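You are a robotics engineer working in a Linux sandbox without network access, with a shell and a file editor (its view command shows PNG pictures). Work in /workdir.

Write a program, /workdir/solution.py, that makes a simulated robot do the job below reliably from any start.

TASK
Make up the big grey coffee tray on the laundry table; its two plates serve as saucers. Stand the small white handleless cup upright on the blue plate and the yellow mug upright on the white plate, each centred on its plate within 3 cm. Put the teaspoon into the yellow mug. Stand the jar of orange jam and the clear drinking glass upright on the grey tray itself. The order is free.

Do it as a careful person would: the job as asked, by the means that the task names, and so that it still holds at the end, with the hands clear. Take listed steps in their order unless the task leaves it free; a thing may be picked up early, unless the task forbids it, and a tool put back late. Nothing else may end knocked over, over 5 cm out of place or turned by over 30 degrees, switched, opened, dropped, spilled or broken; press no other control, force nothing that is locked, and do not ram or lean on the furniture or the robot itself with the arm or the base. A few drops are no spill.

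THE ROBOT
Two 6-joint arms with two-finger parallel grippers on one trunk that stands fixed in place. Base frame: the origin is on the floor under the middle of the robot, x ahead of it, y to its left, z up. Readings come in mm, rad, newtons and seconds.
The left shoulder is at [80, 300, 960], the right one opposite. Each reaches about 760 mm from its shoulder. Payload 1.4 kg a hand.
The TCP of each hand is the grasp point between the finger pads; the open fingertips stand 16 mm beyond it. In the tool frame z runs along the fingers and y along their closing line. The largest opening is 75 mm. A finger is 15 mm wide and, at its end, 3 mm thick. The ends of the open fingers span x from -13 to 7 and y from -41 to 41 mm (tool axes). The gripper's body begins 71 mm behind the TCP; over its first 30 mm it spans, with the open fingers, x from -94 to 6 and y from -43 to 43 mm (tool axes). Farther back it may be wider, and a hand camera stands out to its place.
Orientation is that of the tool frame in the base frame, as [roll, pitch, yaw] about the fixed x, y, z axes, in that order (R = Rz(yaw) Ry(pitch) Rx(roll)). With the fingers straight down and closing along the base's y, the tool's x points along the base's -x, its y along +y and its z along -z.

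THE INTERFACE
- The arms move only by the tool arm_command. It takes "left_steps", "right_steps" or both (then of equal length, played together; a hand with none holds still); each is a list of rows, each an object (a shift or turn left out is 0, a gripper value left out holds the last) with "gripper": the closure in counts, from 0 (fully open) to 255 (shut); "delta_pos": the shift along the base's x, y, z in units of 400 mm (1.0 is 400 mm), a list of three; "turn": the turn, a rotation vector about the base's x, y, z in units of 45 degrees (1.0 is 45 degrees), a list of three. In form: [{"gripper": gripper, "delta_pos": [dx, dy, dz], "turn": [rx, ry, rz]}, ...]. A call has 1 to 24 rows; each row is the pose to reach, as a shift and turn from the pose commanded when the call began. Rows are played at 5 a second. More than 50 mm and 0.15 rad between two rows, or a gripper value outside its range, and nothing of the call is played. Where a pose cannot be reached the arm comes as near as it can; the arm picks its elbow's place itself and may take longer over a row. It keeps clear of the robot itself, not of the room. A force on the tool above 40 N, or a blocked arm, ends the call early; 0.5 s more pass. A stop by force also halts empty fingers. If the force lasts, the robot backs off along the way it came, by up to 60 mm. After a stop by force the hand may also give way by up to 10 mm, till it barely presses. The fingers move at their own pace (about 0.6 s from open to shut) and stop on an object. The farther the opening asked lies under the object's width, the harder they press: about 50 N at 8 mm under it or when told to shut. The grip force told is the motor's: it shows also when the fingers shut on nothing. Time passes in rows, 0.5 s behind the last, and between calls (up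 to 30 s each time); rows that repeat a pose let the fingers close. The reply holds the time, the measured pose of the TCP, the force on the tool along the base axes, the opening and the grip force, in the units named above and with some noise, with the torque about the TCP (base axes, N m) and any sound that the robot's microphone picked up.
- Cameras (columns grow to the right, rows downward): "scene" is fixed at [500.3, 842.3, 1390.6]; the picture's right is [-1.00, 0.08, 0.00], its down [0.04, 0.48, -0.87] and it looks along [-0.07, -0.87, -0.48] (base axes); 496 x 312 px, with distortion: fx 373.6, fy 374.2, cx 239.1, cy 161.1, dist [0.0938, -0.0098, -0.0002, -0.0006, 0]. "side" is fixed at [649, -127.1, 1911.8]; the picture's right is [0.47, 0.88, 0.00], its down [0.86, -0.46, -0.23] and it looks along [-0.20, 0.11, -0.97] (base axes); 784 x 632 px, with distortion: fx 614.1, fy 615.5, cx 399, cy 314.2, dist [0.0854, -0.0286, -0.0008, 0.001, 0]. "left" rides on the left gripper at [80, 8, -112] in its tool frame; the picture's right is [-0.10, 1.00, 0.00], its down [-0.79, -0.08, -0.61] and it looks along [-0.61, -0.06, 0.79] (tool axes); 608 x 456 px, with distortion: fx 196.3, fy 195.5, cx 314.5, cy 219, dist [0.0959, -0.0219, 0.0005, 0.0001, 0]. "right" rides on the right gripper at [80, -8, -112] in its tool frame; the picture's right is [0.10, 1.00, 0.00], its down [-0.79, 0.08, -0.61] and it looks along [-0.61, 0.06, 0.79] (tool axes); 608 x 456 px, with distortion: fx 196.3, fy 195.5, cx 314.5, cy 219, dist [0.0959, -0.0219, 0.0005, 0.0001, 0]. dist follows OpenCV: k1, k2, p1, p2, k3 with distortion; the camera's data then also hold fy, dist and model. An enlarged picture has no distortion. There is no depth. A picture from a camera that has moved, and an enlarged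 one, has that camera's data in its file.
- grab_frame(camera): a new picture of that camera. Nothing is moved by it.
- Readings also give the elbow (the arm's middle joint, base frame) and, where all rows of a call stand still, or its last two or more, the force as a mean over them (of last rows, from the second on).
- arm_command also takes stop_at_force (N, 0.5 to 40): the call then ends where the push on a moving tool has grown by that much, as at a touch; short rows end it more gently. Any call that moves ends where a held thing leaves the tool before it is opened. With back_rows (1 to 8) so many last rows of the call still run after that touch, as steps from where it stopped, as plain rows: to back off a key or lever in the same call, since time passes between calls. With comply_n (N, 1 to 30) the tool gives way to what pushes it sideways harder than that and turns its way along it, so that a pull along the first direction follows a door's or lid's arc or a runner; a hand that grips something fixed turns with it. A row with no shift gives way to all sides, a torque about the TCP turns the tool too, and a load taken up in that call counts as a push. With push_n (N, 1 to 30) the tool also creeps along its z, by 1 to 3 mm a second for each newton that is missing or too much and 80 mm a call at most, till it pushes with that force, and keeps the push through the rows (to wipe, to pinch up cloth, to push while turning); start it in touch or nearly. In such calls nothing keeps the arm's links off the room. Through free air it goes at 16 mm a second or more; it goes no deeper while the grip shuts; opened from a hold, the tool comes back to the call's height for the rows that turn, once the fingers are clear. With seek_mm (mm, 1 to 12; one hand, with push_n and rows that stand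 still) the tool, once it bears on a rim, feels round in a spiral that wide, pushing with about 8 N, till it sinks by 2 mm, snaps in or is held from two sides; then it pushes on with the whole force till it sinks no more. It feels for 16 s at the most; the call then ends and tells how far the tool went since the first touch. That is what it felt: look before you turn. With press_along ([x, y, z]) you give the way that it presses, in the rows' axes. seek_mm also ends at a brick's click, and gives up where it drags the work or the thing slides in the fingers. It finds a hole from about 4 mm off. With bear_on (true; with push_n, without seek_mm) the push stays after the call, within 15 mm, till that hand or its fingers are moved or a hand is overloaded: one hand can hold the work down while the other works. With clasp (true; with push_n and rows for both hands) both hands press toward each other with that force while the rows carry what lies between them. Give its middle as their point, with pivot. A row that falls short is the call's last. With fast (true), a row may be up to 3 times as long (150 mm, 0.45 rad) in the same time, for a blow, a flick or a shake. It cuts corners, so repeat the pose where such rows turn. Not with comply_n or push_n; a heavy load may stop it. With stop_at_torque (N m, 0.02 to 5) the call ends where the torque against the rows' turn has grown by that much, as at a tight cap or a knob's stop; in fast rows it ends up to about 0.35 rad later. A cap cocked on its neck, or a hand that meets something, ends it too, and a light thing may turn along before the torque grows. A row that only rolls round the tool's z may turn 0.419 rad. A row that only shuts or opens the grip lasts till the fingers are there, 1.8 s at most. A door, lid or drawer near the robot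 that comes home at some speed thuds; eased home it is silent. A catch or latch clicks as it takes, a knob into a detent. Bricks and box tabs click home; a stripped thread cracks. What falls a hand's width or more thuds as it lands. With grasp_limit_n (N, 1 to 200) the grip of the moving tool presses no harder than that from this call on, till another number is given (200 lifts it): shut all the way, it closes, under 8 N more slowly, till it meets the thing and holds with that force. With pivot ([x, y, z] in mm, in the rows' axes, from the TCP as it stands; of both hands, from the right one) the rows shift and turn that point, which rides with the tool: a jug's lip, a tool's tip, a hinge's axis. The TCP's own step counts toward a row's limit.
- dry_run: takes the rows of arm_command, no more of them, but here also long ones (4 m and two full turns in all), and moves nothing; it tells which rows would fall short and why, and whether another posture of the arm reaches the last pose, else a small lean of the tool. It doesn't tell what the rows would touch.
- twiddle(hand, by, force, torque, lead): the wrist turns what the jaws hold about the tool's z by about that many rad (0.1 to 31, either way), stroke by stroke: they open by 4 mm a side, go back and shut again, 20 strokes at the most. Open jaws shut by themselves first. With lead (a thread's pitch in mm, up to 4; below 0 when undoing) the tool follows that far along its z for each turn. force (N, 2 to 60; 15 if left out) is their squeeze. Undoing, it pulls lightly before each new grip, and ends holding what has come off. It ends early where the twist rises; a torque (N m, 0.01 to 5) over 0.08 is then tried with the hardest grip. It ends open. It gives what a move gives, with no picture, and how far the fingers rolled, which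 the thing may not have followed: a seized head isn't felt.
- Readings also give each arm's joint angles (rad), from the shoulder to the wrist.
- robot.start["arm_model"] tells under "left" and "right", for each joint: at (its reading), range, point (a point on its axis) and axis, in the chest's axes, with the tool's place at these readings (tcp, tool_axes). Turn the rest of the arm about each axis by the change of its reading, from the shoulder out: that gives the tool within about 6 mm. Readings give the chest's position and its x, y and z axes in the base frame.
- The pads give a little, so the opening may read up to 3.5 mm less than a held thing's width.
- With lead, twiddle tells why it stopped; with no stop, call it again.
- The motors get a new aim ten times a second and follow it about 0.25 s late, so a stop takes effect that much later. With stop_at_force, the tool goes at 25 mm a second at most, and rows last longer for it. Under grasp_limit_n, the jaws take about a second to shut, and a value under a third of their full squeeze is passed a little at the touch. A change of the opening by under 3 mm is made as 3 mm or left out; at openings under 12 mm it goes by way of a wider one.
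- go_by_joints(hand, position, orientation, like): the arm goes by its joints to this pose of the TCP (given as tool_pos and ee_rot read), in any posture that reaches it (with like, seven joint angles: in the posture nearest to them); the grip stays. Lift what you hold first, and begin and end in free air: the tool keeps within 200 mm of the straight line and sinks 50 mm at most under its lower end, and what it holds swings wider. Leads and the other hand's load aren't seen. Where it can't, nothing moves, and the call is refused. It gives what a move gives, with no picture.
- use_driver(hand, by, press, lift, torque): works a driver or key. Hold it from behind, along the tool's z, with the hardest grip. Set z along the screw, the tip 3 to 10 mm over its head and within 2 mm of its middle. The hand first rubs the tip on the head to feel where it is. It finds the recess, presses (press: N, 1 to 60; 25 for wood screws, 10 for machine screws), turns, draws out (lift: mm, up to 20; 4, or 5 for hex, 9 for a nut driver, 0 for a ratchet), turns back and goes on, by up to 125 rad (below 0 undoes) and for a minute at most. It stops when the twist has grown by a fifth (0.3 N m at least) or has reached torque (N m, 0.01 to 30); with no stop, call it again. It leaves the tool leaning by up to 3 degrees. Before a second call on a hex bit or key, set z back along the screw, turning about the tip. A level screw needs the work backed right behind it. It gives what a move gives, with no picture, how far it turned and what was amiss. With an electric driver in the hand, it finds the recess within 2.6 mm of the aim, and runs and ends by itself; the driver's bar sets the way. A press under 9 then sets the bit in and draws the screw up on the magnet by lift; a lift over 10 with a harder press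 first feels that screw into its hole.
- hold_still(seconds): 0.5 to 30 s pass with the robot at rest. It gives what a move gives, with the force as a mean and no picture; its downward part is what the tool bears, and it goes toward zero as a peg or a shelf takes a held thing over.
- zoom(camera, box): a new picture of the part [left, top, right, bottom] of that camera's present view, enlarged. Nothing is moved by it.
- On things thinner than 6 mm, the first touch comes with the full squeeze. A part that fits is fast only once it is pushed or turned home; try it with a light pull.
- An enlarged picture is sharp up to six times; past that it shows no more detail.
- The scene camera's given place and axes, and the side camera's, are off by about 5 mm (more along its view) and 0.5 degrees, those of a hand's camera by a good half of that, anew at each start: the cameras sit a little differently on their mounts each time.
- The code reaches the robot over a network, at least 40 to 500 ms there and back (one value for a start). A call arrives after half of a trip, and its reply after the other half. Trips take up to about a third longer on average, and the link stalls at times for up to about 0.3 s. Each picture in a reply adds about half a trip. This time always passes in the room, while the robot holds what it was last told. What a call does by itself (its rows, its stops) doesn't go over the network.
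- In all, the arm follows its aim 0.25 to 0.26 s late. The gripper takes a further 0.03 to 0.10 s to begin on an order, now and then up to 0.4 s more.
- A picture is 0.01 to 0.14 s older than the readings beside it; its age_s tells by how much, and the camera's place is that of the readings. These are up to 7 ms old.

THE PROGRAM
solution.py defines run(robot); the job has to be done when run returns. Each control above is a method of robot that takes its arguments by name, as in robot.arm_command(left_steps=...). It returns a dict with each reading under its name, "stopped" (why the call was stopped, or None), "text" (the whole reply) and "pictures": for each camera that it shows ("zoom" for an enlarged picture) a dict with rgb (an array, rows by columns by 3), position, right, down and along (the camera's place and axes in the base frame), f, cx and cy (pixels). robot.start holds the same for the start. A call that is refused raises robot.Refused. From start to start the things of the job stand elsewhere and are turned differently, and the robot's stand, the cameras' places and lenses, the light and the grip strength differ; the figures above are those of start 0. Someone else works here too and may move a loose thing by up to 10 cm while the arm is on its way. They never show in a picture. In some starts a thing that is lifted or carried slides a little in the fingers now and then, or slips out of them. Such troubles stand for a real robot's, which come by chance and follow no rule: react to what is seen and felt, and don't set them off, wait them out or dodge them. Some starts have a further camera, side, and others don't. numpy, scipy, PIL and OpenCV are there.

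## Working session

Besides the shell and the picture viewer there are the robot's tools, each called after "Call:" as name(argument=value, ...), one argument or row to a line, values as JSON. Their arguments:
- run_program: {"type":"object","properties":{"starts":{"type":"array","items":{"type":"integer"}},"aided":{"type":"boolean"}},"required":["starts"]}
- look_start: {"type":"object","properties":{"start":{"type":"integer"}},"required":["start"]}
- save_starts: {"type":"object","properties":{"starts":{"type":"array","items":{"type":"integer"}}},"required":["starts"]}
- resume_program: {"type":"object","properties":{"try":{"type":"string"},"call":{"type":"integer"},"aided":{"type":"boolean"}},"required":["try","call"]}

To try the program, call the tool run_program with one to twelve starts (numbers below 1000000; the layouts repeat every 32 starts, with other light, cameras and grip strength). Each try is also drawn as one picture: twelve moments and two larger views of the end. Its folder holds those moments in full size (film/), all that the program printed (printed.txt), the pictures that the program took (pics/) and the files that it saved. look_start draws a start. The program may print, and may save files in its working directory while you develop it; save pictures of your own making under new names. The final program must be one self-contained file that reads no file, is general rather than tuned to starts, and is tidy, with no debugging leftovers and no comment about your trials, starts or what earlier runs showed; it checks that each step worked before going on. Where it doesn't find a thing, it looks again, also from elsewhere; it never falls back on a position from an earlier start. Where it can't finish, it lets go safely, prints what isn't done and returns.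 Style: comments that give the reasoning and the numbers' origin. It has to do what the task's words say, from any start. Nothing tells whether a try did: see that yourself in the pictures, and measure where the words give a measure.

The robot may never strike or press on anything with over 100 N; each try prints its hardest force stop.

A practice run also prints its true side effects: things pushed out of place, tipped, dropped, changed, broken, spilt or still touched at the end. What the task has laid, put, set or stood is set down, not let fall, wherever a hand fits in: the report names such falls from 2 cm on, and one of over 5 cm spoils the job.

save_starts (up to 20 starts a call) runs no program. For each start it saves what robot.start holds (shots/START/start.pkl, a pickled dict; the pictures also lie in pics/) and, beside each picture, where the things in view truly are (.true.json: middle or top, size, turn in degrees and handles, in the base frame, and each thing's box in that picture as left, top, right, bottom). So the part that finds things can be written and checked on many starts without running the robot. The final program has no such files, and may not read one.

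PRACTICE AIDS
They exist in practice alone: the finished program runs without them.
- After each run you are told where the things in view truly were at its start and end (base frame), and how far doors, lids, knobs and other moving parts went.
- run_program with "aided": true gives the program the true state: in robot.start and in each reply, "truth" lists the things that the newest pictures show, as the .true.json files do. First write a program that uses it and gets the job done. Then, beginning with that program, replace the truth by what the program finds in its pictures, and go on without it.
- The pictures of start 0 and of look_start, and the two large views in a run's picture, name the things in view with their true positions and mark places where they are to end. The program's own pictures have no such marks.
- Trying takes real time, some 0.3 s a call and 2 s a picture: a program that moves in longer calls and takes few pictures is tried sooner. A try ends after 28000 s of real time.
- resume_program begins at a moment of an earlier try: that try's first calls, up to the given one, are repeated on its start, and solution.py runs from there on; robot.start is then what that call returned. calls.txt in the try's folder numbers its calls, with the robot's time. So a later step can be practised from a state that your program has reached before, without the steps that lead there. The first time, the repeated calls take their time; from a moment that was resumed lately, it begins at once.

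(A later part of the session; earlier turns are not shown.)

```bash
cd /workdir && ls && wc -l src/*.py && cat src/a_geometry.py src/b_shapes.py
```

```text
ba.py
build.py
cal005.pkl
core.py
err.pkl
exp_base.py
kin.py
mont.py
o1.txt
ov.py
pics
runs
shots
solution.py
src
start0
t1.py
t2.py
t3.py
t4.py
t5.py
t6.py
t7.py
t8.py
t9.py
tab.py
tab2.py
tr.sh
tv1.py
tv2.py
tv3.py
tv4.py
tv5.py
v
vis0.py
  166 src/a_geometry.py
  179 src/b_shapes.py
  221 src/c_vision.py
  327 src/d_world.py
  140 src/e_arm.py
  153 src/f_plan.py
  198 src/g_job.py
   65 src/z_dev.py
 1449 total
"""Makes up the coffee tray: cup and mug on their plates, spoon in the mug, jar and glass on the tray.

The arms' readings are off by degrees, so nothing rests on them alone. Outline models of the things are
fitted to the pictures, and one Kalman filter holds both the things' places and the errors of arms and
cameras. Every move is planned from that estimate, and every step is checked by a new look.

Lengths are in mm, angles in rad, poses are 4x4 matrices (or stacks of them) in the base frame.
"""
import itertools

import cv2
import numpy as np
from numpy.linalg import inv, norm
from scipy.spatial.transform import Rotation

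DEG = np.pi / 180
X, Y, Z = 0, 1, 2


class Trouble(Exception):
    """A step did not go as planned; the caller looks again and starts it anew."""


# ---------------------------------------------------------------------------------------------- geometry

def vectors(*parts):
    """Stacks coordinates, numbers or arrays alike, along a new last axis."""
    return np.stack(np.broadcast_arrays(*parts), -1).astype(float)


def grid(*values):
    """All combinations of the values, one array per argument."""
    return [v.ravel() for v in np.meshgrid(*values, indexing='ij')]


def shift(x=0, y=0, z=0):
    offset = vectors(x, y, z)
    pose = np.tile(np.eye(4), offset.shape[:-1] + (1, 1))
    pose[..., :3, 3] = offset
    return pose


def spin(axis, angle):
    i, j = (axis + 1) % 3, (axis + 2) % 3
    pose = np.tile(np.eye(4), np.shape(angle) + (1, 1))
    pose[..., i, i] = pose[..., j, j] = np.cos(angle)
    pose[..., j, i] = np.sin(angle)
    pose[..., i, j] = -np.sin(angle)
    return pose


def frame(position, rotation_vector):
    pose = shift(*position)
    pose[:3, :3] = Rotation.from_rotvec(rotation_vector).as_matrix()
    return pose


def place_of(pose):
    return pose[..., :3, 3]


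def turn_between(a, b):
    """The rotation vector, in base axes, that turns pose a into pose b."""
    return Rotation.from_matrix(b[..., :3, :3] @ a[..., :3, :3].swapaxes(-1, -2)).as_rotvec()


def transform(pose, points):
    return points @ pose[..., :3, :3].swapaxes(-1, -2) + pose[..., None, :3, 3]


def blend(a, b, share):
    """The pose that share of the way from a to b, on a straight line."""
    pose = frame((0, 0, 0), share * turn_between(a, b)) @ a
    pose[:3, 3] = place_of(a) + share * (place_of(b) - place_of(a))
    return pose


def raised(poses, height):
    return shift(z=height) @ poses


def heading_of(vector):
    return np.arctan2(vector[..., Y], vector[..., X])


def levelled(pose, height):
    """The same place and heading, but upright at that height."""
    return shift(*place_of(pose)[:2], height) @ spin(Z, heading_of(pose[:3, X]))


def pointing(heading, tilt, roll=0):
    """Fingers tilted from straight down toward the heading, with the hand's camera trailing."""
    return spin(Z, heading) @ spin(Y, np.pi - tilt) @ spin(X, roll)


# ------------------------------------------------------------------------------------------------ the arm
# Link lengths and joint ranges are those of robot.start["arm_model"], less its fixed third joint.
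# side is +1 for the left arm and -1 for its mirror image.

UPPER_ARM, FOREARM, FOREARM_KINK, NECK, SHOULDER_OFFSET = 264.0, 252.2, 0.2402, 74.0, 20.0
WRIST = np.array([-44.0, 0.0, -166.3])
JOINT_LOW = np.array([-2.58, -1.535, 0.035, -1.535, 0.035, -2.059])
JOINT_HIGH = np.array([3.01, 2.059, 3.054, 1.535, 3.106, 2.059])


def arm_root(side):
    return np.array([60.0, 300.0 * side, 960.0])


def forward(joints, side):
    """The frames of shoulder, elbow, neck, wrist and tool at these joint angles."""
    q = np.moveaxis(joints, -1, 0)
    shoulder = shift(*arm_root(side)) @ spin(Z, -side * q[0]) @ shift(SHOULDER_OFFSET) @ spin(Y, q[1])
    elbow = shoulder @ shift(z=UPPER_ARM) @ spin(Y, q[2] - FOREARM_KINK)
    neck = elbow @ shift(z=FOREARM) @ spin(Y, q[3] + FOREARM_KINK)
    wrist = neck @ shift(z=NECK) @ spin(X, side * (np.pi / 2 - q[4])) @ spin(Z, -side * q[5])
    return shoulder, elbow, neck, wrist, wrist @ shift(*-WRIST)


def inverse(tool, side):
    """Elbow-up joint angles for tool poses; a pose out of reach gives a stretched elbow."""
    wrist = place_of(tool @ shift(*WRIST)) - arm_root(side)
    heading = heading_of(wrist)
    local = spin(Z, -heading) @ tool
    pitch = np.arctan2(local[..., X, Z], local[..., Z, Z]) % (2 * np.pi)
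    local = spin(Y, -pitch) @ local
    swing = np.arctan2(-local[..., Y, Z], local[..., Z, Z])
    roll = np.arctan2(-local[..., X, Y], local[..., X, X])
    out = norm(wrist[..., :2], axis=-1) - SHOULDER_OFFSET - NECK * np.sin(pitch)
    up = wrist[..., Z] - NECK * np.cos(pitch)
    bend = np.arccos(np.clip((out**2 + up**2 - UPPER_ARM**2 - FOREARM**2) / (2 * UPPER_ARM * FOREARM), -1, 1))
    lift = np.arctan2(out, up) - np.arctan2(FOREARM * np.sin(bend), UPPER_ARM + FOREARM * np.cos(bend))
    elbow = bend + FOREARM_KINK
    return vectors(-side * heading, lift, elbow, pitch - lift - elbow, np.pi / 2 - side * swing, -side * roll)


def joint_room(joints):
    """How far the nearest joint is from its stop; an elbow bent by under 0.25 rad counts as at a stop."""
    room = np.minimum(joints - JOINT_LOW, JOINT_HIGH - joints).min(-1)
    return np.minimum(room, joints[..., 2] - FOREARM_KINK - 0.25)


def box(xs, ys, zs):
    return vectors(*grid(xs, ys, zs))


def filled(corners, spacing=14):
    """Points on all lines between the corners of a convex part: dense enough to stand for its surface."""
    lines = [np.linspace(a, b, int(norm(b - a) / spacing) + 2) for a, b in itertools.combinations(corners, 2)]
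    points = np.vstack(lines)
    _, first = np.unique(np.round(points / (0.7 * spacing)), axis=0, return_index=True)
    return np.vstack([corners, points[first]])


# The hand in its tool frame, from the gripper's description and measured in the cameras' pictures.
FINGERTIP = 16
FINGER = filled(np.array([(6, 0, 16), (-6, 0, 16), (6, 3, 16), (-6, 3, 16), (15, 0, -45), (15, 22, -45),
                          (-45, 0, -32), (-45, 20, -32)], float), 8)
FINGER_ROOT = filled(box((-90, 16), (0, 26), (-62, -42)))
PALM = [filled(box((-96, 8), (-45, 45), (-101, -60))), filled(box((-77, -11), (-33, 33), (-240, -101)), 22)]
CAMERA_BRACKET = [filled(box((-15, 80), (-10, 10), (-126, -106))), filled(box((74, 106), (-24, 24), (-130, -96)))]
FULL_OPENING = 75.0


def fingers(opening):
    return [(part + (0, opening / 2, 0)) * (1, side, 1) for part in (FINGER, FINGER_ROOT) for side in (1, -1)]


# --------------------------------------------------------------------------------------------- the things
# Sizes come from fitting these outlines to enlarged pictures. Each shape has its origin under its middle.
# A colour is (log red/green, log blue/green), which shade and brightness hardly change.

TABLE = 860.0
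TRAY_FLOOR = TABLE + 4
PLATE_WELL = TRAY_FLOOR + 4.5


def arc(radius, height, middle, half, count):
    """Points and tangents of a level arc, for each of the middle angles."""
    angle = middle[:, None] + np.reshape(half, (-1, 1)) * (2 * np.arange(count) + 1 - count) / count
    cos, sin = np.cos(angle), np.sin(angle)
    return vectors(radius * cos, radius * sin, height), vectors(-sin, cos, 0)


def stroke(start, end, count):
    """Points and tangents of straight lines."""
    start, along = np.atleast_2d(start)[:, None], np.atleast_2d(np.subtract(end, start))[:, None]
    points = start + along * (np.arange(count)[:, None] + 0.5) / count
    return points, np.broadcast_to(along / norm(along, axis=-1, keepdims=True), points.shape)


def joined(pieces):
    return [np.concatenate(column, 1) for column in zip(*pieces)]


def beaded(points, tangents, eyes, bead):
    """A rolled edge shows its outline one bead radius outside of its centre line."""
    outward = np.cross(tangents, eyes[:, None] - points)
    return points + bead * outward / norm(outward, axis=-1, keepdims=True), tangents


class Shape:
    radius = height = 0      # of the upright cylinder that holds it
    foot = 0                 # radius of what it stands on
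    usual = 0                # the evidence that it gives where it truly is; wrong places give under half of it
    colour = None
    turns = 0                # range of headings that look different
    tall = False             # hides what lies behind it
    faint = False            # needs an enlargement even from close by
    signed = False           # its contrast is one number that is higher inside, which tells it from shadows

    def contrast(self, view):
        """The picture in which its edges are sought."""
        return view.image

    def outline(self, eyes):
        """Edge points and their tangents as seen from each of the eyes, all in the shape's own frame."""
        raise NotImplementedError

    def skin(self, eyes):
        """Points that show the shape's colour to each of the eyes."""
        raise NotImplementedError

    def surface(self):
        """Points that enclose the shape."""
        return np.vstack([arc(self.foot + (self.radius - self.foot) * share, self.height * share, np.zeros(1), np.pi, 20)[0][0]
                          for share in (0, 0.5, 1)])


class Vessel(Shape):
    """A cone from foot to rim."""
    tall = True

    def __init__(self, foot, rim, height, wall, colour, usual):
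        self.foot, self.radius, self.height, self.wall = foot, rim, height, wall
        self.colour, self.usual, self.faint = colour, usual, usual < 0.25
        self.flare = np.arctan2(rim - foot, height)

    @staticmethod
    def flanks(eyes, low, high, count):
        """The two lines where the eyes graze a cone between two (radius, height), and the side seen between."""
        (r0, z0), (r1, z1) = low, high
        facing = heading_of(eyes)
        at_eye_level = r0 + (r1 - r0) / (z1 - z0) * (eyes[:, Z] - z0)
        half = np.arccos(np.clip(at_eye_level / (norm(eyes[:, :2], axis=1) + 1e-6), -1, 0.95))
        lines = [stroke(vectors(r0 * np.cos(a), r0 * np.sin(a), z0), vectors(r1 * np.cos(a), r1 * np.sin(a), z1), count)
                 for a in (facing + half, facing - half)]
        return lines, facing, half

    def outline(self, eyes):
        lines, facing, half = self.flanks(eyes, (self.foot, 3), (self.radius, self.height), 10)
        return joined(lines + [arc(self.foot, 1, facing, half, 14), arc(self.radius, self.height, facing, np.pi, 36)])

    def mouth(self):
        return arc(self.radius - self.wall - 2, self.height, np.zeros(1), np.pi, 20)[0][0]

    def skin(self, eyes):
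        facing = heading_of(eyes)
        return joined([arc(self.foot + (self.radius - self.foot) * share, self.height * share, facing, 1.0, 5)
                       for share in (0.3, 0.75)])[0]


class Jar(Vessel):
    LID_RADIUS, LID_LOW, LID_TOP = 29.4, 92.3, 106.0

    def outline(self, eyes):
        body, facing, half = self.flanks(eyes, (self.radius, 8), (self.radius, 70), 8)
        lid, _, lid_half = self.flanks(eyes, (self.LID_RADIUS, self.LID_LOW), (self.LID_RADIUS, self.LID_TOP), 2)
        return joined(body + lid + [arc(self.foot, 5, facing, half, 14),
                                    arc(self.LID_RADIUS, self.LID_TOP, facing, np.pi, 28),
                                    arc(self.LID_RADIUS, self.LID_LOW, facing, lid_half, 12)])


class Plate(Shape):
    radius, height, foot, usual, signed = 100, 22, 60, 0.55, True
    WELL_RADIUS = 57

    def __init__(self, colour, channels):
        self.colour, self.channels = colour, np.float32(channels)

    def contrast(self, view):
        return view.image @ self.channels

    def outline(self, eyes):
        return beaded(*arc(98.5, 18.6, np.zeros(len(eyes)), np.pi, 60), eyes, 1.0)

    def skin(self, eyes):
        return arc(80, 15, np.zeros(len(eyes)), np.pi, 16)[0]


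class Tray(Shape):
    HALF, CORNER, BEAD_HEIGHT, BEAD = np.array([185.5, 230.4]), 33.6, 15.9, 4.9
    FLAT = np.array([170.0, 215.0])
    radius, height, turns, usual, signed = 290, 21, np.pi, 0.35, True

    def contrast(self, view):
        return 100 * (view.hue[..., 1] - view.hue[..., 0])     # grey against wood, lit or shaded

    def outline(self, eyes):
        pieces = []
        for k, corner in enumerate(((1, 1), (-1, 1), (-1, -1), (1, -1))):
            points, tangents = arc(self.CORNER, self.BEAD_HEIGHT, np.array([(k + 0.5) * np.pi / 2]), np.pi / 4, 5)
            pieces.append((points + np.append((self.HALF - self.CORNER) * corner, 0), tangents))
        pieces += [stroke(pieces[k - 1][0][0, -1], pieces[k][0][0, 0], 20) for k in range(4)]
        points, tangents = (np.repeat(part, len(eyes), 0) for part in joined(pieces))
        return beaded(points, tangents, eyes, self.BEAD)


class Spoon(Shape):
    # Along its x from the handle's end to the bowl's tip: (x, half width, height of the edge as it lies).
    PROFILE = np.array([(-70, 1.5, 2.5), (-66, 4, 2), (-58, 4.7, 1.5), (-40, 4.2, 3), (-20, 3.2, 7), (0, 2.2, 10.5),
                        (15, 1.9, 13), (23, 2.5, 13), (28, 9, 12), (36, 13.2, 11), (46, 14.5, 10), (57, 12.5, 8.5),
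                        (65, 8, 7.5), (70, 1.5, 7)])
    radius, height, foot, turns, usual, faint = 70, 14, 16, 2 * np.pi, 0.26, True

    def outline(self, eyes):
        edges = [self.PROFILE * (1, side, 1) for side in (1, -1)]
        pieces = [stroke(a, b, int(norm(b - a) / 7) + 1) for edge in edges for a, b in zip(edge, edge[1:])]
        return [np.repeat(part, len(eyes), 0) for part in joined(pieces)]

    def surface(self):
        return np.vstack([self.outline(np.zeros((1, 3)))[0][0], [(46, 0, 0)]])


class Fingers(Shape):
    """The open fingers' edges as their own camera sees them; they tell how that camera sits on its mount."""
    EDGES = np.array([[(-10, 37, 11), (-40, 38.3, -26)], [(6, 40, 14), (10, 41, -10)], [(10.5, 41, -14), (14, 45, -35)]])

    def outline(self, eyes):
        return joined([stroke(*(edge * (1, side, 1)), 10) for edge in self.EDGES for side in (1, -1)])


SHAPES = {
    'blue plate': Plate((-0.42, 0.38), (-1, 0, 1)),
    'white plate': Plate((0.0, -0.02), (0.4, 0.4, 0.4)),
    'tray': Tray(),
    'mug': Vessel(36.6, 37.4, 82, 4, (0.19, -0.92), 0.37),
    'jar': Jar(35.8, 36.2, 106, 0, (0.4, -0.55), 0.29),
    'cup': Vessel(33.9, 44.1, 79, 4, None, 0.36),
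    'glass': Vessel(33.7, 40.0, 105, 2, None, 0.23),
    'spoon': Spoon(),
}
# The mug's handle in the mug's frame: the middle line of its loop.
MUG_HANDLE = np.array([(50, 0, 68), (62, 0, 66), (70, 0, 56), (72, 0, 45), (69, 0, 33), (60, 0, 24), (50, 0, 21)], float)
MUG_BOTTOM = 6.0
```

```bash
cd /workdir && cat src/c_vision.py src/d_world.py
```

```text
# ------------------------------------------------------------------------------------------- the estimate

class Filter:
    """All that is not known exactly; each owner keeps a slot of indices into it.

    prior and cov hold what earlier pictures told; mean is the best guess with the present ones.
    """

    def __init__(self):
        self.mean, self.prior, self.cov = np.zeros(0), np.zeros(0), np.zeros((0, 0))

    def add(self, sigma, mean=0):
        slot = len(self.mean) + np.arange(len(sigma))
        self.mean, self.prior, self.cov = (np.pad(a, (0, len(slot))) for a in (self.mean, self.prior, self.cov))
        self.forget(slot, sigma)
        self.mean[slot] = self.prior[slot] = mean
        return slot

    def forget(self, slot, sigma, keep=0.0):
        """Fades a slot toward zero mean and the given spread."""
        self.mean[slot] *= keep
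        self.prior[slot] *= keep
        self.cov[slot] *= keep
        self.cov[:, slot] *= keep
        self.cov[slot, slot] += (1 - keep**2) * np.square(sigma)

    def twists(self, owner):
        """How each unknown shifts and turns the owner's pose (6 rows, about the base's origin)."""
        result, back, step = np.zeros((6, len(self.mean))), inv(owner.pose()), 1e-5
        for i in owner.slots():
            self.mean[i] += step
            change = (owner.pose() @ back - np.eye(4)) / step
            self.mean[i] -= step
            result[:, i] = *change[:3, 3], change[2, 1], change[0, 2], change[1, 0]
        return result


def spread(mm, degrees):
    """Standard deviations of a pose's shift and turn."""
    return np.r_[np.broadcast_to(mm, 3), np.broadcast_to(degrees, 3) * DEG]


class Piece:
    """Something whose pose is estimated: fixed in the room, or riding on an arm's tool."""

    def __init__(self, state):
        self.state, self.slot = state, state.add(np.ones(6))
        self.anchor = self.arm = None

    def put(self, anchor, sigma, arm=None):
        self.anchor, self.arm = anchor, arm
        self.state.forget(self.slot, sigma)

    def slots(self):
        return np.r_[self.slot, self.arm.slots()] if self.arm else self.slot

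    def local(self):
        """The pose in the frame that carries it."""
        return self.anchor @ frame(*self.state.mean[self.slot].reshape(2, 3))

    def pose(self):
        return self.arm.pose() @ self.local() if self.arm else self.local()


class Thing(Piece):
    def __init__(self, state, name, shape):
        super().__init__(state)
        self.name, self.shape = name, shape
        self.lost = False    # its place is the last one known, and it was seen not to be there any more

    def stand(self, pose, mm=8.0):
        """Takes it to be at rest near this pose, so only its place on the surface and its heading are open."""
        self.put(pose, spread((mm, mm, 0.3), (0.1, 0.1, 3 if self.shape.turns else 0.1)))

    def place(self):
        return place_of(self.pose())

    def hull(self):
        return transform(self.pose(), self.shape.surface())


def camera_pose(picture):
    pose = shift(*picture['position'])
    pose[:3, :3] = Rotation.from_matrix(np.array([picture[k] for k in ('right', 'down', 'along')]).T).as_matrix()
    return pose


class View:
    """One picture, the camera that took it, and the edge maps made from it."""
    BINS = 8

    def __init__(self, picture, camera):
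        self.camera = camera
        self.focal = np.array([picture['f'], picture.get('fy', picture['f'])])
        self.centre = np.array([picture['cx'], picture['cy']])
        self.lens = np.array(picture.get('dist', np.zeros(5)))
        self.size = np.array(picture['rgb'].shape[1::-1])
        self.image = cv2.GaussianBlur(picture['rgb'].astype(np.float32), (0, 0), 0.8)
        level = np.log(self.image + 12)      # the offset keeps the grain of dark parts out of the hue
        self.hue = level[..., ::2] - level[..., 1:2]
        self.maps, self.covers, self.eye = {}, {}, camera.pose()

    def project(self, points):
        """Pixels of points given in the camera's frame (OpenCV's lens model)."""
        ray = points[..., :2] / np.maximum(points[..., 2:], 1)
        r2 = np.minimum(ray[..., :1]**2 + ray[..., 1:]**2, 4)
        k1, k2, p1, p2 = self.lens[:4]
        bent = ray * (1 + k1 * r2 + k2 * r2**2 + 2 * (p2 * ray[..., :1] + p1 * ray[..., 1:])) + r2 * (p2, p1)
        return bent * self.focal + self.centre

    def silhouette(self, points):
        """The pixel polygon that a convex part covers, or None where it lies behind the camera."""
        points = transform(inv(self.eye), points)
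        points = points[points[:, Z] > 8]
        return cv2.convexHull(np.clip(self.project(points), -9999, 9999).astype(np.int32)) if len(points) > 2 else None

    def free(self, thing, all_others=False):
        """The pixels where this thing is not hidden by the robot or by a nearer thing."""
        def distance(piece):
            return norm(piece.place() - place_of(self.eye))

        free = np.zeros(self.size[::-1], np.uint8)
        free[4:-4, 4:-4] = 1
        for other, polygons in self.covers.items():
            if other is thing or isinstance(thing.shape, Fingers):
                continue
            if other is None or other.arm or all_others or not thing.shape.tall or distance(other) < distance(thing):
                cover = np.zeros_like(free)
                for polygon in polygons:
                    cv2.fillConvexPoly(cover, polygon, 1)
                    cv2.polylines(cover, [polygon], True, 1, 5)
                if other and (thing.name, other.name) == ('spoon', 'mug'):
                    mouth = self.silhouette(transform(other.pose(), other.shape.mouth()))
                    if mouth is not None:
                        cv2.fillConvexPoly(cover, mouth, 0)
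                free &= 1 - cover
        return free

    def lookup(self, pixels):
        """Row and column indices; what lies outside the picture falls on its border, which is never free."""
        index = np.clip(pixels + 0.5, 0, self.size - 1).astype(int)
        return index[..., 1], index[..., 0]

    def edges(self, shape, slack):
        """For each direction: how much more edge lies within slack pixels than is usual thereabout."""
        slack = int(round(1.5 ** np.clip(np.round(np.log(slack) / np.log(1.5)), 0, 7)))
        key = shape.signed and shape, slack
        if key not in self.maps:
            dx, dy = (cv2.Sobel(shape.contrast(self), -1, i, 1 - i, scale=1 / 8) for i in (1, 0))
            angles = np.arange(2 * self.BINS if shape.signed else self.BINS, dtype=np.float32) * (np.pi / self.BINS)
            slopes = [dx * np.cos(angle) + dy * np.sin(angle) for angle in angles]
            if not shape.signed:
                slopes = [np.sqrt(cv2.transform(slope * slope, np.ones((1, 3)))) for slope in slopes]
            maps = []
            for k, slope in enumerate(slopes):
                edge = np.maximum(slope - np.abs(slopes[k - self.BINS // 2]), 0)
                edge = cv2.dilate(edge / (edge + 6), np.ones((2 * slack - 1,) * 2))   # 6: a faint edge's slope
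                edge = cv2.blur(edge, (slack // 2 * 2 + 1,) * 2)
                maps.append(np.float16(edge - cv2.blur(edge, (8 * slack + 9,) * 2)))
            self.maps[key] = np.array(maps)
        return self.maps[key]

    def likeness(self, pixels, colour):
        """1 where the pixels have that colour, falling to 0; the cameras' casts are about 0.05."""
        gap = norm(self.hue[self.lookup(pixels)] - colour, axis=-1)
        return np.exp(-0.5 * (gap / (0.1 + 0.3 * norm(colour)))**2)

    def evidence(self, thing, poses, slack_mm, free, thin=1):
        """For each pose of the thing: the mean edge and colour evidence, and the share of it in sight."""
        shape, seen_from = thing.shape, inv(self.eye) @ poses
        eyes = place_of(inv(seen_from))
        points, tangents = (part[:, ::thin] for part in shape.outline(eyes))
        pixels = self.project(transform(seen_from, points))
        along = self.project(transform(seen_from, points + tangents)) - pixels
        edges = self.edges(shape, 1 + slack_mm * self.focal[0] / max(np.median(seen_from[:, Z, 3]), 100))
        inward = np.round(np.arctan2(-along[..., 0], along[..., 1]) * self.BINS / np.pi).astype(int) % len(edges)
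        rows, columns = self.lookup(pixels)
        shown = np.float32(free[rows, columns] * (seen_from[:, Z, 3:] > 30))
        score = (edges[inward, rows, columns] * shown).mean(1)
        if shape.colour:
            pixels = self.project(transform(seen_from, shape.skin(eyes)))
            score += 0.25 * ((self.likeness(pixels, shape.colour) - 0.5) * free[self.lookup(pixels)]).mean(1)
        return score, shown.mean(1)

    def offsets(self, thing, reach, free):
        """Finds the edge beside each outline point, within about reach mm.

        Gives the points, their pixels per mm across the edge, the edge's offset in pixels and its weight.
        """
        pose, to_camera = thing.pose(), inv(self.eye)
        points, tangents = (part[0] for part in thing.shape.outline(place_of(inv(pose) @ self.eye)[None]))
        points, ahead = transform(pose, points), transform(pose, points + tangents)
        local = transform(to_camera, points)
        shown = (free[self.lookup(self.project(local))] > 0) & (local[:, Z] > 30)
        if shown.sum() < 6:
            return None
        points, local, ahead = points[shown], local[shown], ahead[shown]
        pixels = self.project(local)
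        along = self.project(transform(to_camera, ahead)) - pixels
        along /= norm(along, axis=1, keepdims=True) + 1e-9
        across = along[:, ::-1] * (1, -1)
        gain = np.stack([((self.project(local + axis) - pixels) * across).sum(1) for axis in to_camera[:3, :3].T], 1)
        scale = norm(gain, axis=1)
        width = np.hypot(reach * scale, 0.7)
        count = int(np.clip(3 * np.median(width), 4, 60))
        steps = np.arange(-count - 1, count + 2)
        line = pixels[:, None] + steps[:, None] * across[:, None]
        layer = thing.shape.contrast(self)
        profile = sum(cv2.remap(layer, (line + k * along[:, None]).astype(np.float32), None, cv2.INTER_LINEAR,
                                borderMode=cv2.BORDER_REPLICATE) for k in (-2, 0, 2)) / 3
        slope = profile[:, 2:] - profile[:, :-2]
        slope = np.maximum(slope, 0) if thing.shape.signed else norm(slope, axis=2)
        before, here, after, steps = slope[:, :-2], slope[:, 1:-1], slope[:, 2:], steps[2:-2]
        merit = (here >= after) * (here > before) * here**2 / (here**2 + 20**2)
        merit = merit * np.exp(-0.5 * (steps / width[:, None])**2)
        best = np.arange(len(points)), merit.argmax(1)
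        fine = 0.5 * (before - after)[best] / np.minimum((before - 2 * here + after)[best], -1e-3)
        # Neighbouring points err alike, so each counts a quarter; the models are good to 0.5 mm.
        return points, gain, steps[best[1]] + np.clip(fine, -1, 1), merit[best] / (4 * width**2 + scale**2)


SEARCH_STEP = 9.0
LANDMARKS = 'blue plate', 'white plate', 'tray'


def TRACE(*args, **more):
    pass


def area(centre, half_x, half_y):
    """A grid of places on a surface."""
    return vectors(*grid(*(np.arange(-half, half + 1, SEARCH_STEP) for half in (half_x, half_y)))) + centre[:2]


def within_reach():
    """All places on the table that a hand can get to."""
    places = area(np.array([520, 0]), 260, 860)
    return places[np.min([norm(places - arm_root(side)[:2], axis=1) for side in (1, -1)], 0) < 720]


def spoon_in_mug(mug, toward, lean, roll, tip_offset):
    """Poses of the spoon with its tip on the mug's bottom and its handle leaning toward a heading."""
    tip = Spoon.PROFILE[-1] * (1, 0, 1)
    return (shift(*mug.place()) @ spin(Z, toward) @ shift(tip_offset, 0, MUG_BOTTOM) @ spin(Y, np.pi / 2 + lean)
            @ spin(X, roll) @ shift(*-tip))


class World:
    """Where the things are, kept up to date from the pictures."""
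    SEEN = 0.6           # share of a thing's usual evidence from which it counts as seen
    ALIGNED = 0.33       # plates and tray give about 0.5 where the camera is right, under 0.3 where it is not
    WIDE_FIT = (14, 11, 8, 6, 4, 3, 2, 1.5, 1, 1)

    def __init__(self, robot):
        self.robot, self.state = robot, Filter()
        self.arms = {name: Arm(robot, name, self.state) for name in ('right', 'left')}
        self.things = {name: Thing(self.state, name, shape) for name, shape in SHAPES.items()}
        self.cameras = {name: arm.camera for name, arm in self.arms.items()}
        for name, picture in robot.start['pictures'].items():
            if name not in self.cameras:
                self.cameras[name] = Piece(self.state)
                self.cameras[name].put(camera_pose(picture), spread((5, 5, 10), 0.5))   # as the task states
        self.aligned = []

    def known(self):
        return [thing for thing in self.things.values() if thing.anchor is not None]

    def save(self):
        state = self.state
        return (state.mean.copy(), state.prior.copy(), state.cov.copy(),
                [(thing.anchor, thing.arm) for thing in self.things.values()])

    def load(self, saved):
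        self.state.mean, self.state.prior, self.state.cov = (a.copy() for a in saved[:3])
        for thing, (anchor, arm) in zip(self.things.values(), saved[3]):
            thing.anchor, thing.arm = anchor, arm

    def best_of(self, attempt, options, needed):
        """Runs attempt from the present estimate for each option and keeps the best outcome, if good enough."""
        before, outcomes = self.save(), []
        for option in options:
            outcomes.append((attempt(option) or 0.0, self.save()))
            self.load(before)
        score, saved = max(outcomes, key=lambda outcome: outcome[0])
        TRACE('best_of', ['%.2f' % o[0] for o in outcomes])
        if score >= needed:
            self.load(saved)
        return score >= needed

    def take(self, name, around=None):
        """A picture from that camera, or its enlargement around some points; a list, empty if out of sight."""
        camera = self.cameras[name]
        if around is None:
            return [View(self.robot.grab_frame(camera=name)['pictures'][name], camera)]
        whole = View(self.robot.start['pictures'][name], camera)
        polygon = whole.silhouette(around)
        if polygon is None:
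            return []
        low, high = (np.clip(corner[0], 0, whole.size - 1) for corner in (polygon.min(0), polygon.max(0)))
        if (high - low).min() < 16:
            return []
        return [View(self.robot.zoom(camera=name, box=[int(v) for v in (*low, *high)])['pictures']['zoom'], camera)]

    def refresh(self, views):
        """Brings the views' poses, and what covers what in them, up to the present estimate."""
        for view in views:
            view.eye = view.camera.pose()
            parts = {thing: [thing.hull()] for thing in self.known() if thing.shape.tall}
            parts[None] = [part for arm in self.arms.values() for part in arm.parts(view.camera is arm.camera)]
            view.covers = {owner: [polygon for polygon in map(view.silhouette, hulls) if polygon is not None]
                           for owner, hulls in parts.items()}

    def fit(self, views, things, reaches=(5, 4, 3, 2, 1.5, 1, 1), final=False, alone=False):
        """Moves things, cameras and arm errors until the outlines lie on the pictures' edges (Gauss-Newton).

        Only the final fit on a set of pictures enters the filter, so that no picture counts twice.
        With alone, nothing but the first thing may move.
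        """
        state, prior_weight = self.state, inv(self.state.cov)
        self.refresh(views)
        free = {(view, thing): view.free(thing) for view in views for thing in things}
        twists = {piece: state.twists(piece) for piece in {*things, *(view.camera for view in views)}}
        for reach in reaches:
            weight, pull = prior_weight.copy(), prior_weight @ (state.prior - state.mean)
            for view in views:
                view.eye = view.camera.pose()
            for (view, thing), pixels in free.items():
                found = view.offsets(thing, reach, pixels)
                if found:
                    points, gain, offset, trust = found
                    rows = np.c_[gain, np.cross(points, gain)] @ (twists[thing] - twists[view.camera])
                    weight += rows.T @ (rows * trust[:, None])
                    pull += rows.T @ (trust * offset)
            slot = things[0].slot if alone else np.arange(len(pull))
            state.mean[slot] += np.linalg.solve(weight[np.ix_(slot, slot)], pull[slot])
        if final:
            state.prior, state.cov = state.mean.copy(), inv(weight)
        self.refresh(views)

    def match(self, views, thing, least_shown=0.4):
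        """The mean evidence for the thing where it is believed, or None if too little of it is in sight."""
        score, shown = np.array([view.evidence(thing, thing.pose()[None], 1.0, view.free(thing))
                                 for view in views])[..., 0].T
        return score.sum() / shown.sum() if shown.max() > least_shown else None

    def turn_camera(self, view, turn, against=None):
        """Makes the likeliest change of the unknowns that turns a camera so (against a thing, if given)."""
        state = self.state
        rows = state.twists(view.camera) - (state.twists(against) if against else 0)
        gain = state.cov @ rows.T @ inv(rows @ state.cov @ rows.T)
        state.mean += gain @ np.r_[place_of(turn), turn_between(np.eye(4), turn)]

    def aim(self, view, things, span):
        """Turns a camera's estimate by up to span, so that most of the things' outline falls on edges."""
        self.refresh([view])
        steps = np.linspace(-span, span, 19)
        a, b, c = grid(steps, steps, steps[::3])
        turns = view.eye @ spin(X, a) @ spin(Y, b) @ spin(Z, c) @ inv(view.eye)
        score = sum(view.evidence(thing, inv(turns) @ thing.pose(), 40 * span, view.free(thing), 2)[0]
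                    * thing.shape.radius for thing in things)
        self.turn_camera(view, turns[score.argmax()])

    def resting(self, thing, places):
        """Those of the places where the thing can rest level, each with the height of the surface there."""
        if thing.name in LANDMARKS:
            return vectors(*places.T, TABLE if thing.name == 'tray' else TRAY_FLOOR)
        foot = thing.shape.foot - SEARCH_STEP / 2
        on_tray = np.abs(transform(inv(self.things['tray'].pose()), vectors(*places.T, 0))[:, :2])
        to_plate = np.min([norm(places - self.things[name].place()[:2], axis=1) for name in LANDMARKS[:2]], 0)
        height = np.select([to_plate < Plate.WELL_RADIUS - min(foot, 20),
                            (on_tray < Tray.FLAT - foot).all(1) & (to_plate > Plate.radius + foot),
                            (on_tray > Tray.HALF + foot).any(1)], [PLATE_WELL, TRAY_FLOOR, TABLE], np.nan)
        return vectors(*places.T, height)[~np.isnan(height)]

    def search(self, views, thing, places):
        """The likeliest poses for a thing at rest among these places, coarse to fine, well apart."""
        shape, step = thing.shape, SEARCH_STEP
        index, heading = grid(np.arange(len(places)), np.arange(0, shape.turns + 1e-6, 1.5 * step / shape.radius))
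        tries = np.c_[places[index], heading]
        self.refresh(views)
        free = [view.free(thing, all_others=True) for view in views]
        for keep, thin in ((80, 3), (400, 1)):
            poses = shift(*tries[:, :3].T) @ spin(Z, tries[:, 3])
            score = np.concatenate([sum(view.evidence(thing, chunk, 0.5 * step, pixels, thin)[0]
                                        for view, pixels in zip(views, free))
                                    for chunk in np.array_split(poses, len(poses) // 4000 + 1)])
            order = np.argsort(-score)[:keep]
            step /= 3
            near = step * np.array([-1, 0, 1])
            moves = vectors(*grid(near, near, [0], near / shape.radius if shape.turns else [0]))
            tries = (tries[order, None] + moves).reshape(-1, 4)
        best = []
        for pose in poses[order]:
            if len(best) < 3 and all(norm((pose - other)[:2] @ (shape.radius, 0, 0, 1)) > 20 for other in best):
                best.append(pose)
        return best

    def find(self, views, thing, places):
        """Seeks a thing at rest where it was and on these places; if it is at neither, it is marked as lost."""
        def attempt(pose):
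            thing.stand(pose, 15)
            self.fit(views, [thing], (3, 2, 1.5, 1), alone=True)
            return self.match(views, thing)

        before = [] if thing.anchor is None or thing.lost else [thing.pose()]
        poses = before + self.search(views, thing, self.resting(thing, places))
        thing.lost = not self.best_of(attempt, poses, self.SEEN * thing.shape.usual)
        if thing.name == 'mug' and not thing.lost:
            self.find_handle(views)

    def find_tray(self, view):
        """Finds plates and tray with a camera whose pitch is still doubtful; their sizes settle that pitch."""
        blue, white, tray = (self.things[name] for name in LANDMARKS)

        def add(thing, places, others):
            thing.stand(self.search([view], thing, self.resting(thing, places))[0], 100)
            self.fit([view], others + [thing], self.WIDE_FIT)
            return self.match([view], thing)

        def attempt(pitch):
            eye = view.camera.pose()
            self.turn_camera(view, eye @ spin(X, pitch) @ inv(eye))
            add(blue, within_reach(), [])
            add(white, area(blue.place(), 300, 300), [blue])
            between = (blue.place() + white.place()) / 2
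            add(tray, area(between, 110, 60), [blue, white])
            return self.landmark_match(view)

        return self.best_of(attempt, np.array([0, -4, 4, -8, 8]) * DEG, self.ALIGNED)

    def landmark_match(self, view):
        matches = [self.match([view], self.things[name]) for name in LANDMARKS]
        return np.mean([match for match in matches if match is not None] or 0)

    def align(self, view):
        """Ties a camera to the plates and the tray, finding these first if need be."""
        landmarks = [self.things[name] for name in LANDMARKS]

        def attempt(span):
            self.aim(view, landmarks, span)
            self.fit([view], landmarks, self.WIDE_FIT)
            return self.landmark_match(view)

        if landmarks[0].anchor is None:
            aligned = self.find_tray(view)
        else:
            aligned = self.best_of(attempt, np.array([3, 6, 12]) * DEG, self.ALIGNED)
        if aligned:
            self.fit([view], landmarks, (2, 1.5, 1), final=True)
        return aligned

    def find_handle(self, views):
        """The heading of the mug's handle: the one that puts most of its loop on yellow beside the mug."""
        mug, headings = self.things['mug'], np.arange(0, 360, 5) * DEG
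        score = np.zeros(len(headings))
        for view in views:
            pixels = view.project(transform(inv(view.eye) @ mug.pose() @ spin(Z, headings), MUG_HANDLE))
            beside = view.free(self.things['tray'])[view.lookup(pixels)]
            score += ((view.likeness(pixels, mug.shape.colour) - 0.5) * beside).sum(1)
        score = sum(np.roll(score, k) for k in (-1, 0, 1))
        mug.stand(mug.pose() @ spin(Z, headings[score.argmax()]))

    def find_in_mug(self, views):
        """Seeks the spoon leaning in the mug, to any side and rolled any way."""
        spoon, mug = self.things['spoon'], self.things['mug']
        toward, roll, lean = grid(np.arange(0, 360, 4) * DEG, np.arange(0, 360, 30) * DEG, np.arange(22, 42, 3) * DEG)
        # At rest the handle lies on the rim, so the lean tells where the tip stands.
        poses = spoon_in_mug(mug, toward, lean, roll, 29 - (mug.shape.height - MUG_BOTTOM) * np.tan(lean))
        self.refresh(views)
        score = sum(view.evidence(spoon, poses, 2.0, view.free(spoon))[0] for view in views)

        def attempt(pose):
            spoon.put(pose, spread(3, 4))
            self.fit(views, [spoon], (3, 2, 1.5, 1), alone=True)
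            return self.match(views, spoon, 0.25)

        return self.best_of(attempt, poses[np.argsort(-score)[:3]], self.SEEN * spoon.shape.usual)

    def present(self):
        return [thing for thing in self.known() if not thing.lost]

    def in_mug(self, thing):
        return thing.name == 'spoon' and thing.arm is None and thing.anchor is not None and thing.pose()[Z, X] < -0.5

    def seen(self, views, thing, share=SEEN):
        """Whether the thing shows where it is believed; None if it is out of sight."""
        match = self.match(views, thing)
        return None if match is None else bool(match > share * thing.shape.usual)

    def update(self, views):
        """Enters into the filter what these views show where it is believed."""
        self.fit(views, [thing for thing in self.present() if self.seen(views, thing)], (2, 1.5, 1, 1), final=True)
        for thing in self.known():
            self.state.cov[thing.slot[:2], thing.slot[:2]] += 0.5**2     # keeps the filter open to corrections

    def look(self, arm, *wanted):
        """Updates all that this hand's camera sees, and gives the views.

        What does not show where it was is sought round about, with the other cameras' help.
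        """
        views = self.take(arm.name)
        for thing in wanted:
            if thing.shape.faint:
                views += self.take(arm.name, thing.hull())
        self.fit(views, self.present())
        doubtful = [thing for thing in self.known() if thing.arm is None and not self.in_mug(thing) and (
            not self.seen(views, thing, 0.75) if thing in wanted
            else not thing.lost and self.seen(views, thing, 0.5) is False)]
        if doubtful:
            around = np.vstack([thing.place() + box((-130, 130), (-130, 130), (0, 100)) for thing in doubtful])
            for name in self.aligned:
                views += self.take(name, around)
            self.fit(views, self.present())
            for thing in doubtful:
                if not self.seen(views, thing, 0.8):
                    self.find(views, thing, area(thing.place(), 126, 126))     # things may be moved by 10 cm
                else:
                    thing.lost = False
        self.update(views)
        TRACE('look', self, views, arm)
        return views

    def survey(self):
        """With all cameras, from where the hands are now: checks every thing and seeks those that are missing."""
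        views = []
        for name in self.cameras:
            whole = self.take(name)
            if name not in self.aligned and self.align(whole[0]):
                self.aligned.append(name)
            views += whole * (name in self.aligned)
        if not views:
            return
        tray = self.things['tray'].place()
        for name in self.aligned:
            for side in (1, 0, -1):       # the table left of the tray, the tray, and the table right of it
                if not (side and name in self.arms and self.arms[name].side != side):
                    views += self.take(name, tray + box((-170, 110), np.array([-180, 180]) + 400 * side, (0, 100)))
        self.fit(views, self.present())
        for thing in self.things.values():
            if thing.arm is None and (thing.anchor is None or thing.lost or not self.seen(views, thing, 0.75)):
                if self.in_mug(thing) and self.find_in_mug(views):
                    thing.lost = False
                else:
                    self.find(views, thing, area(tray, 126, 126) if thing.name == 'tray' else within_reach())
        self.update(views)
        TRACE('look', self, views, None)
```

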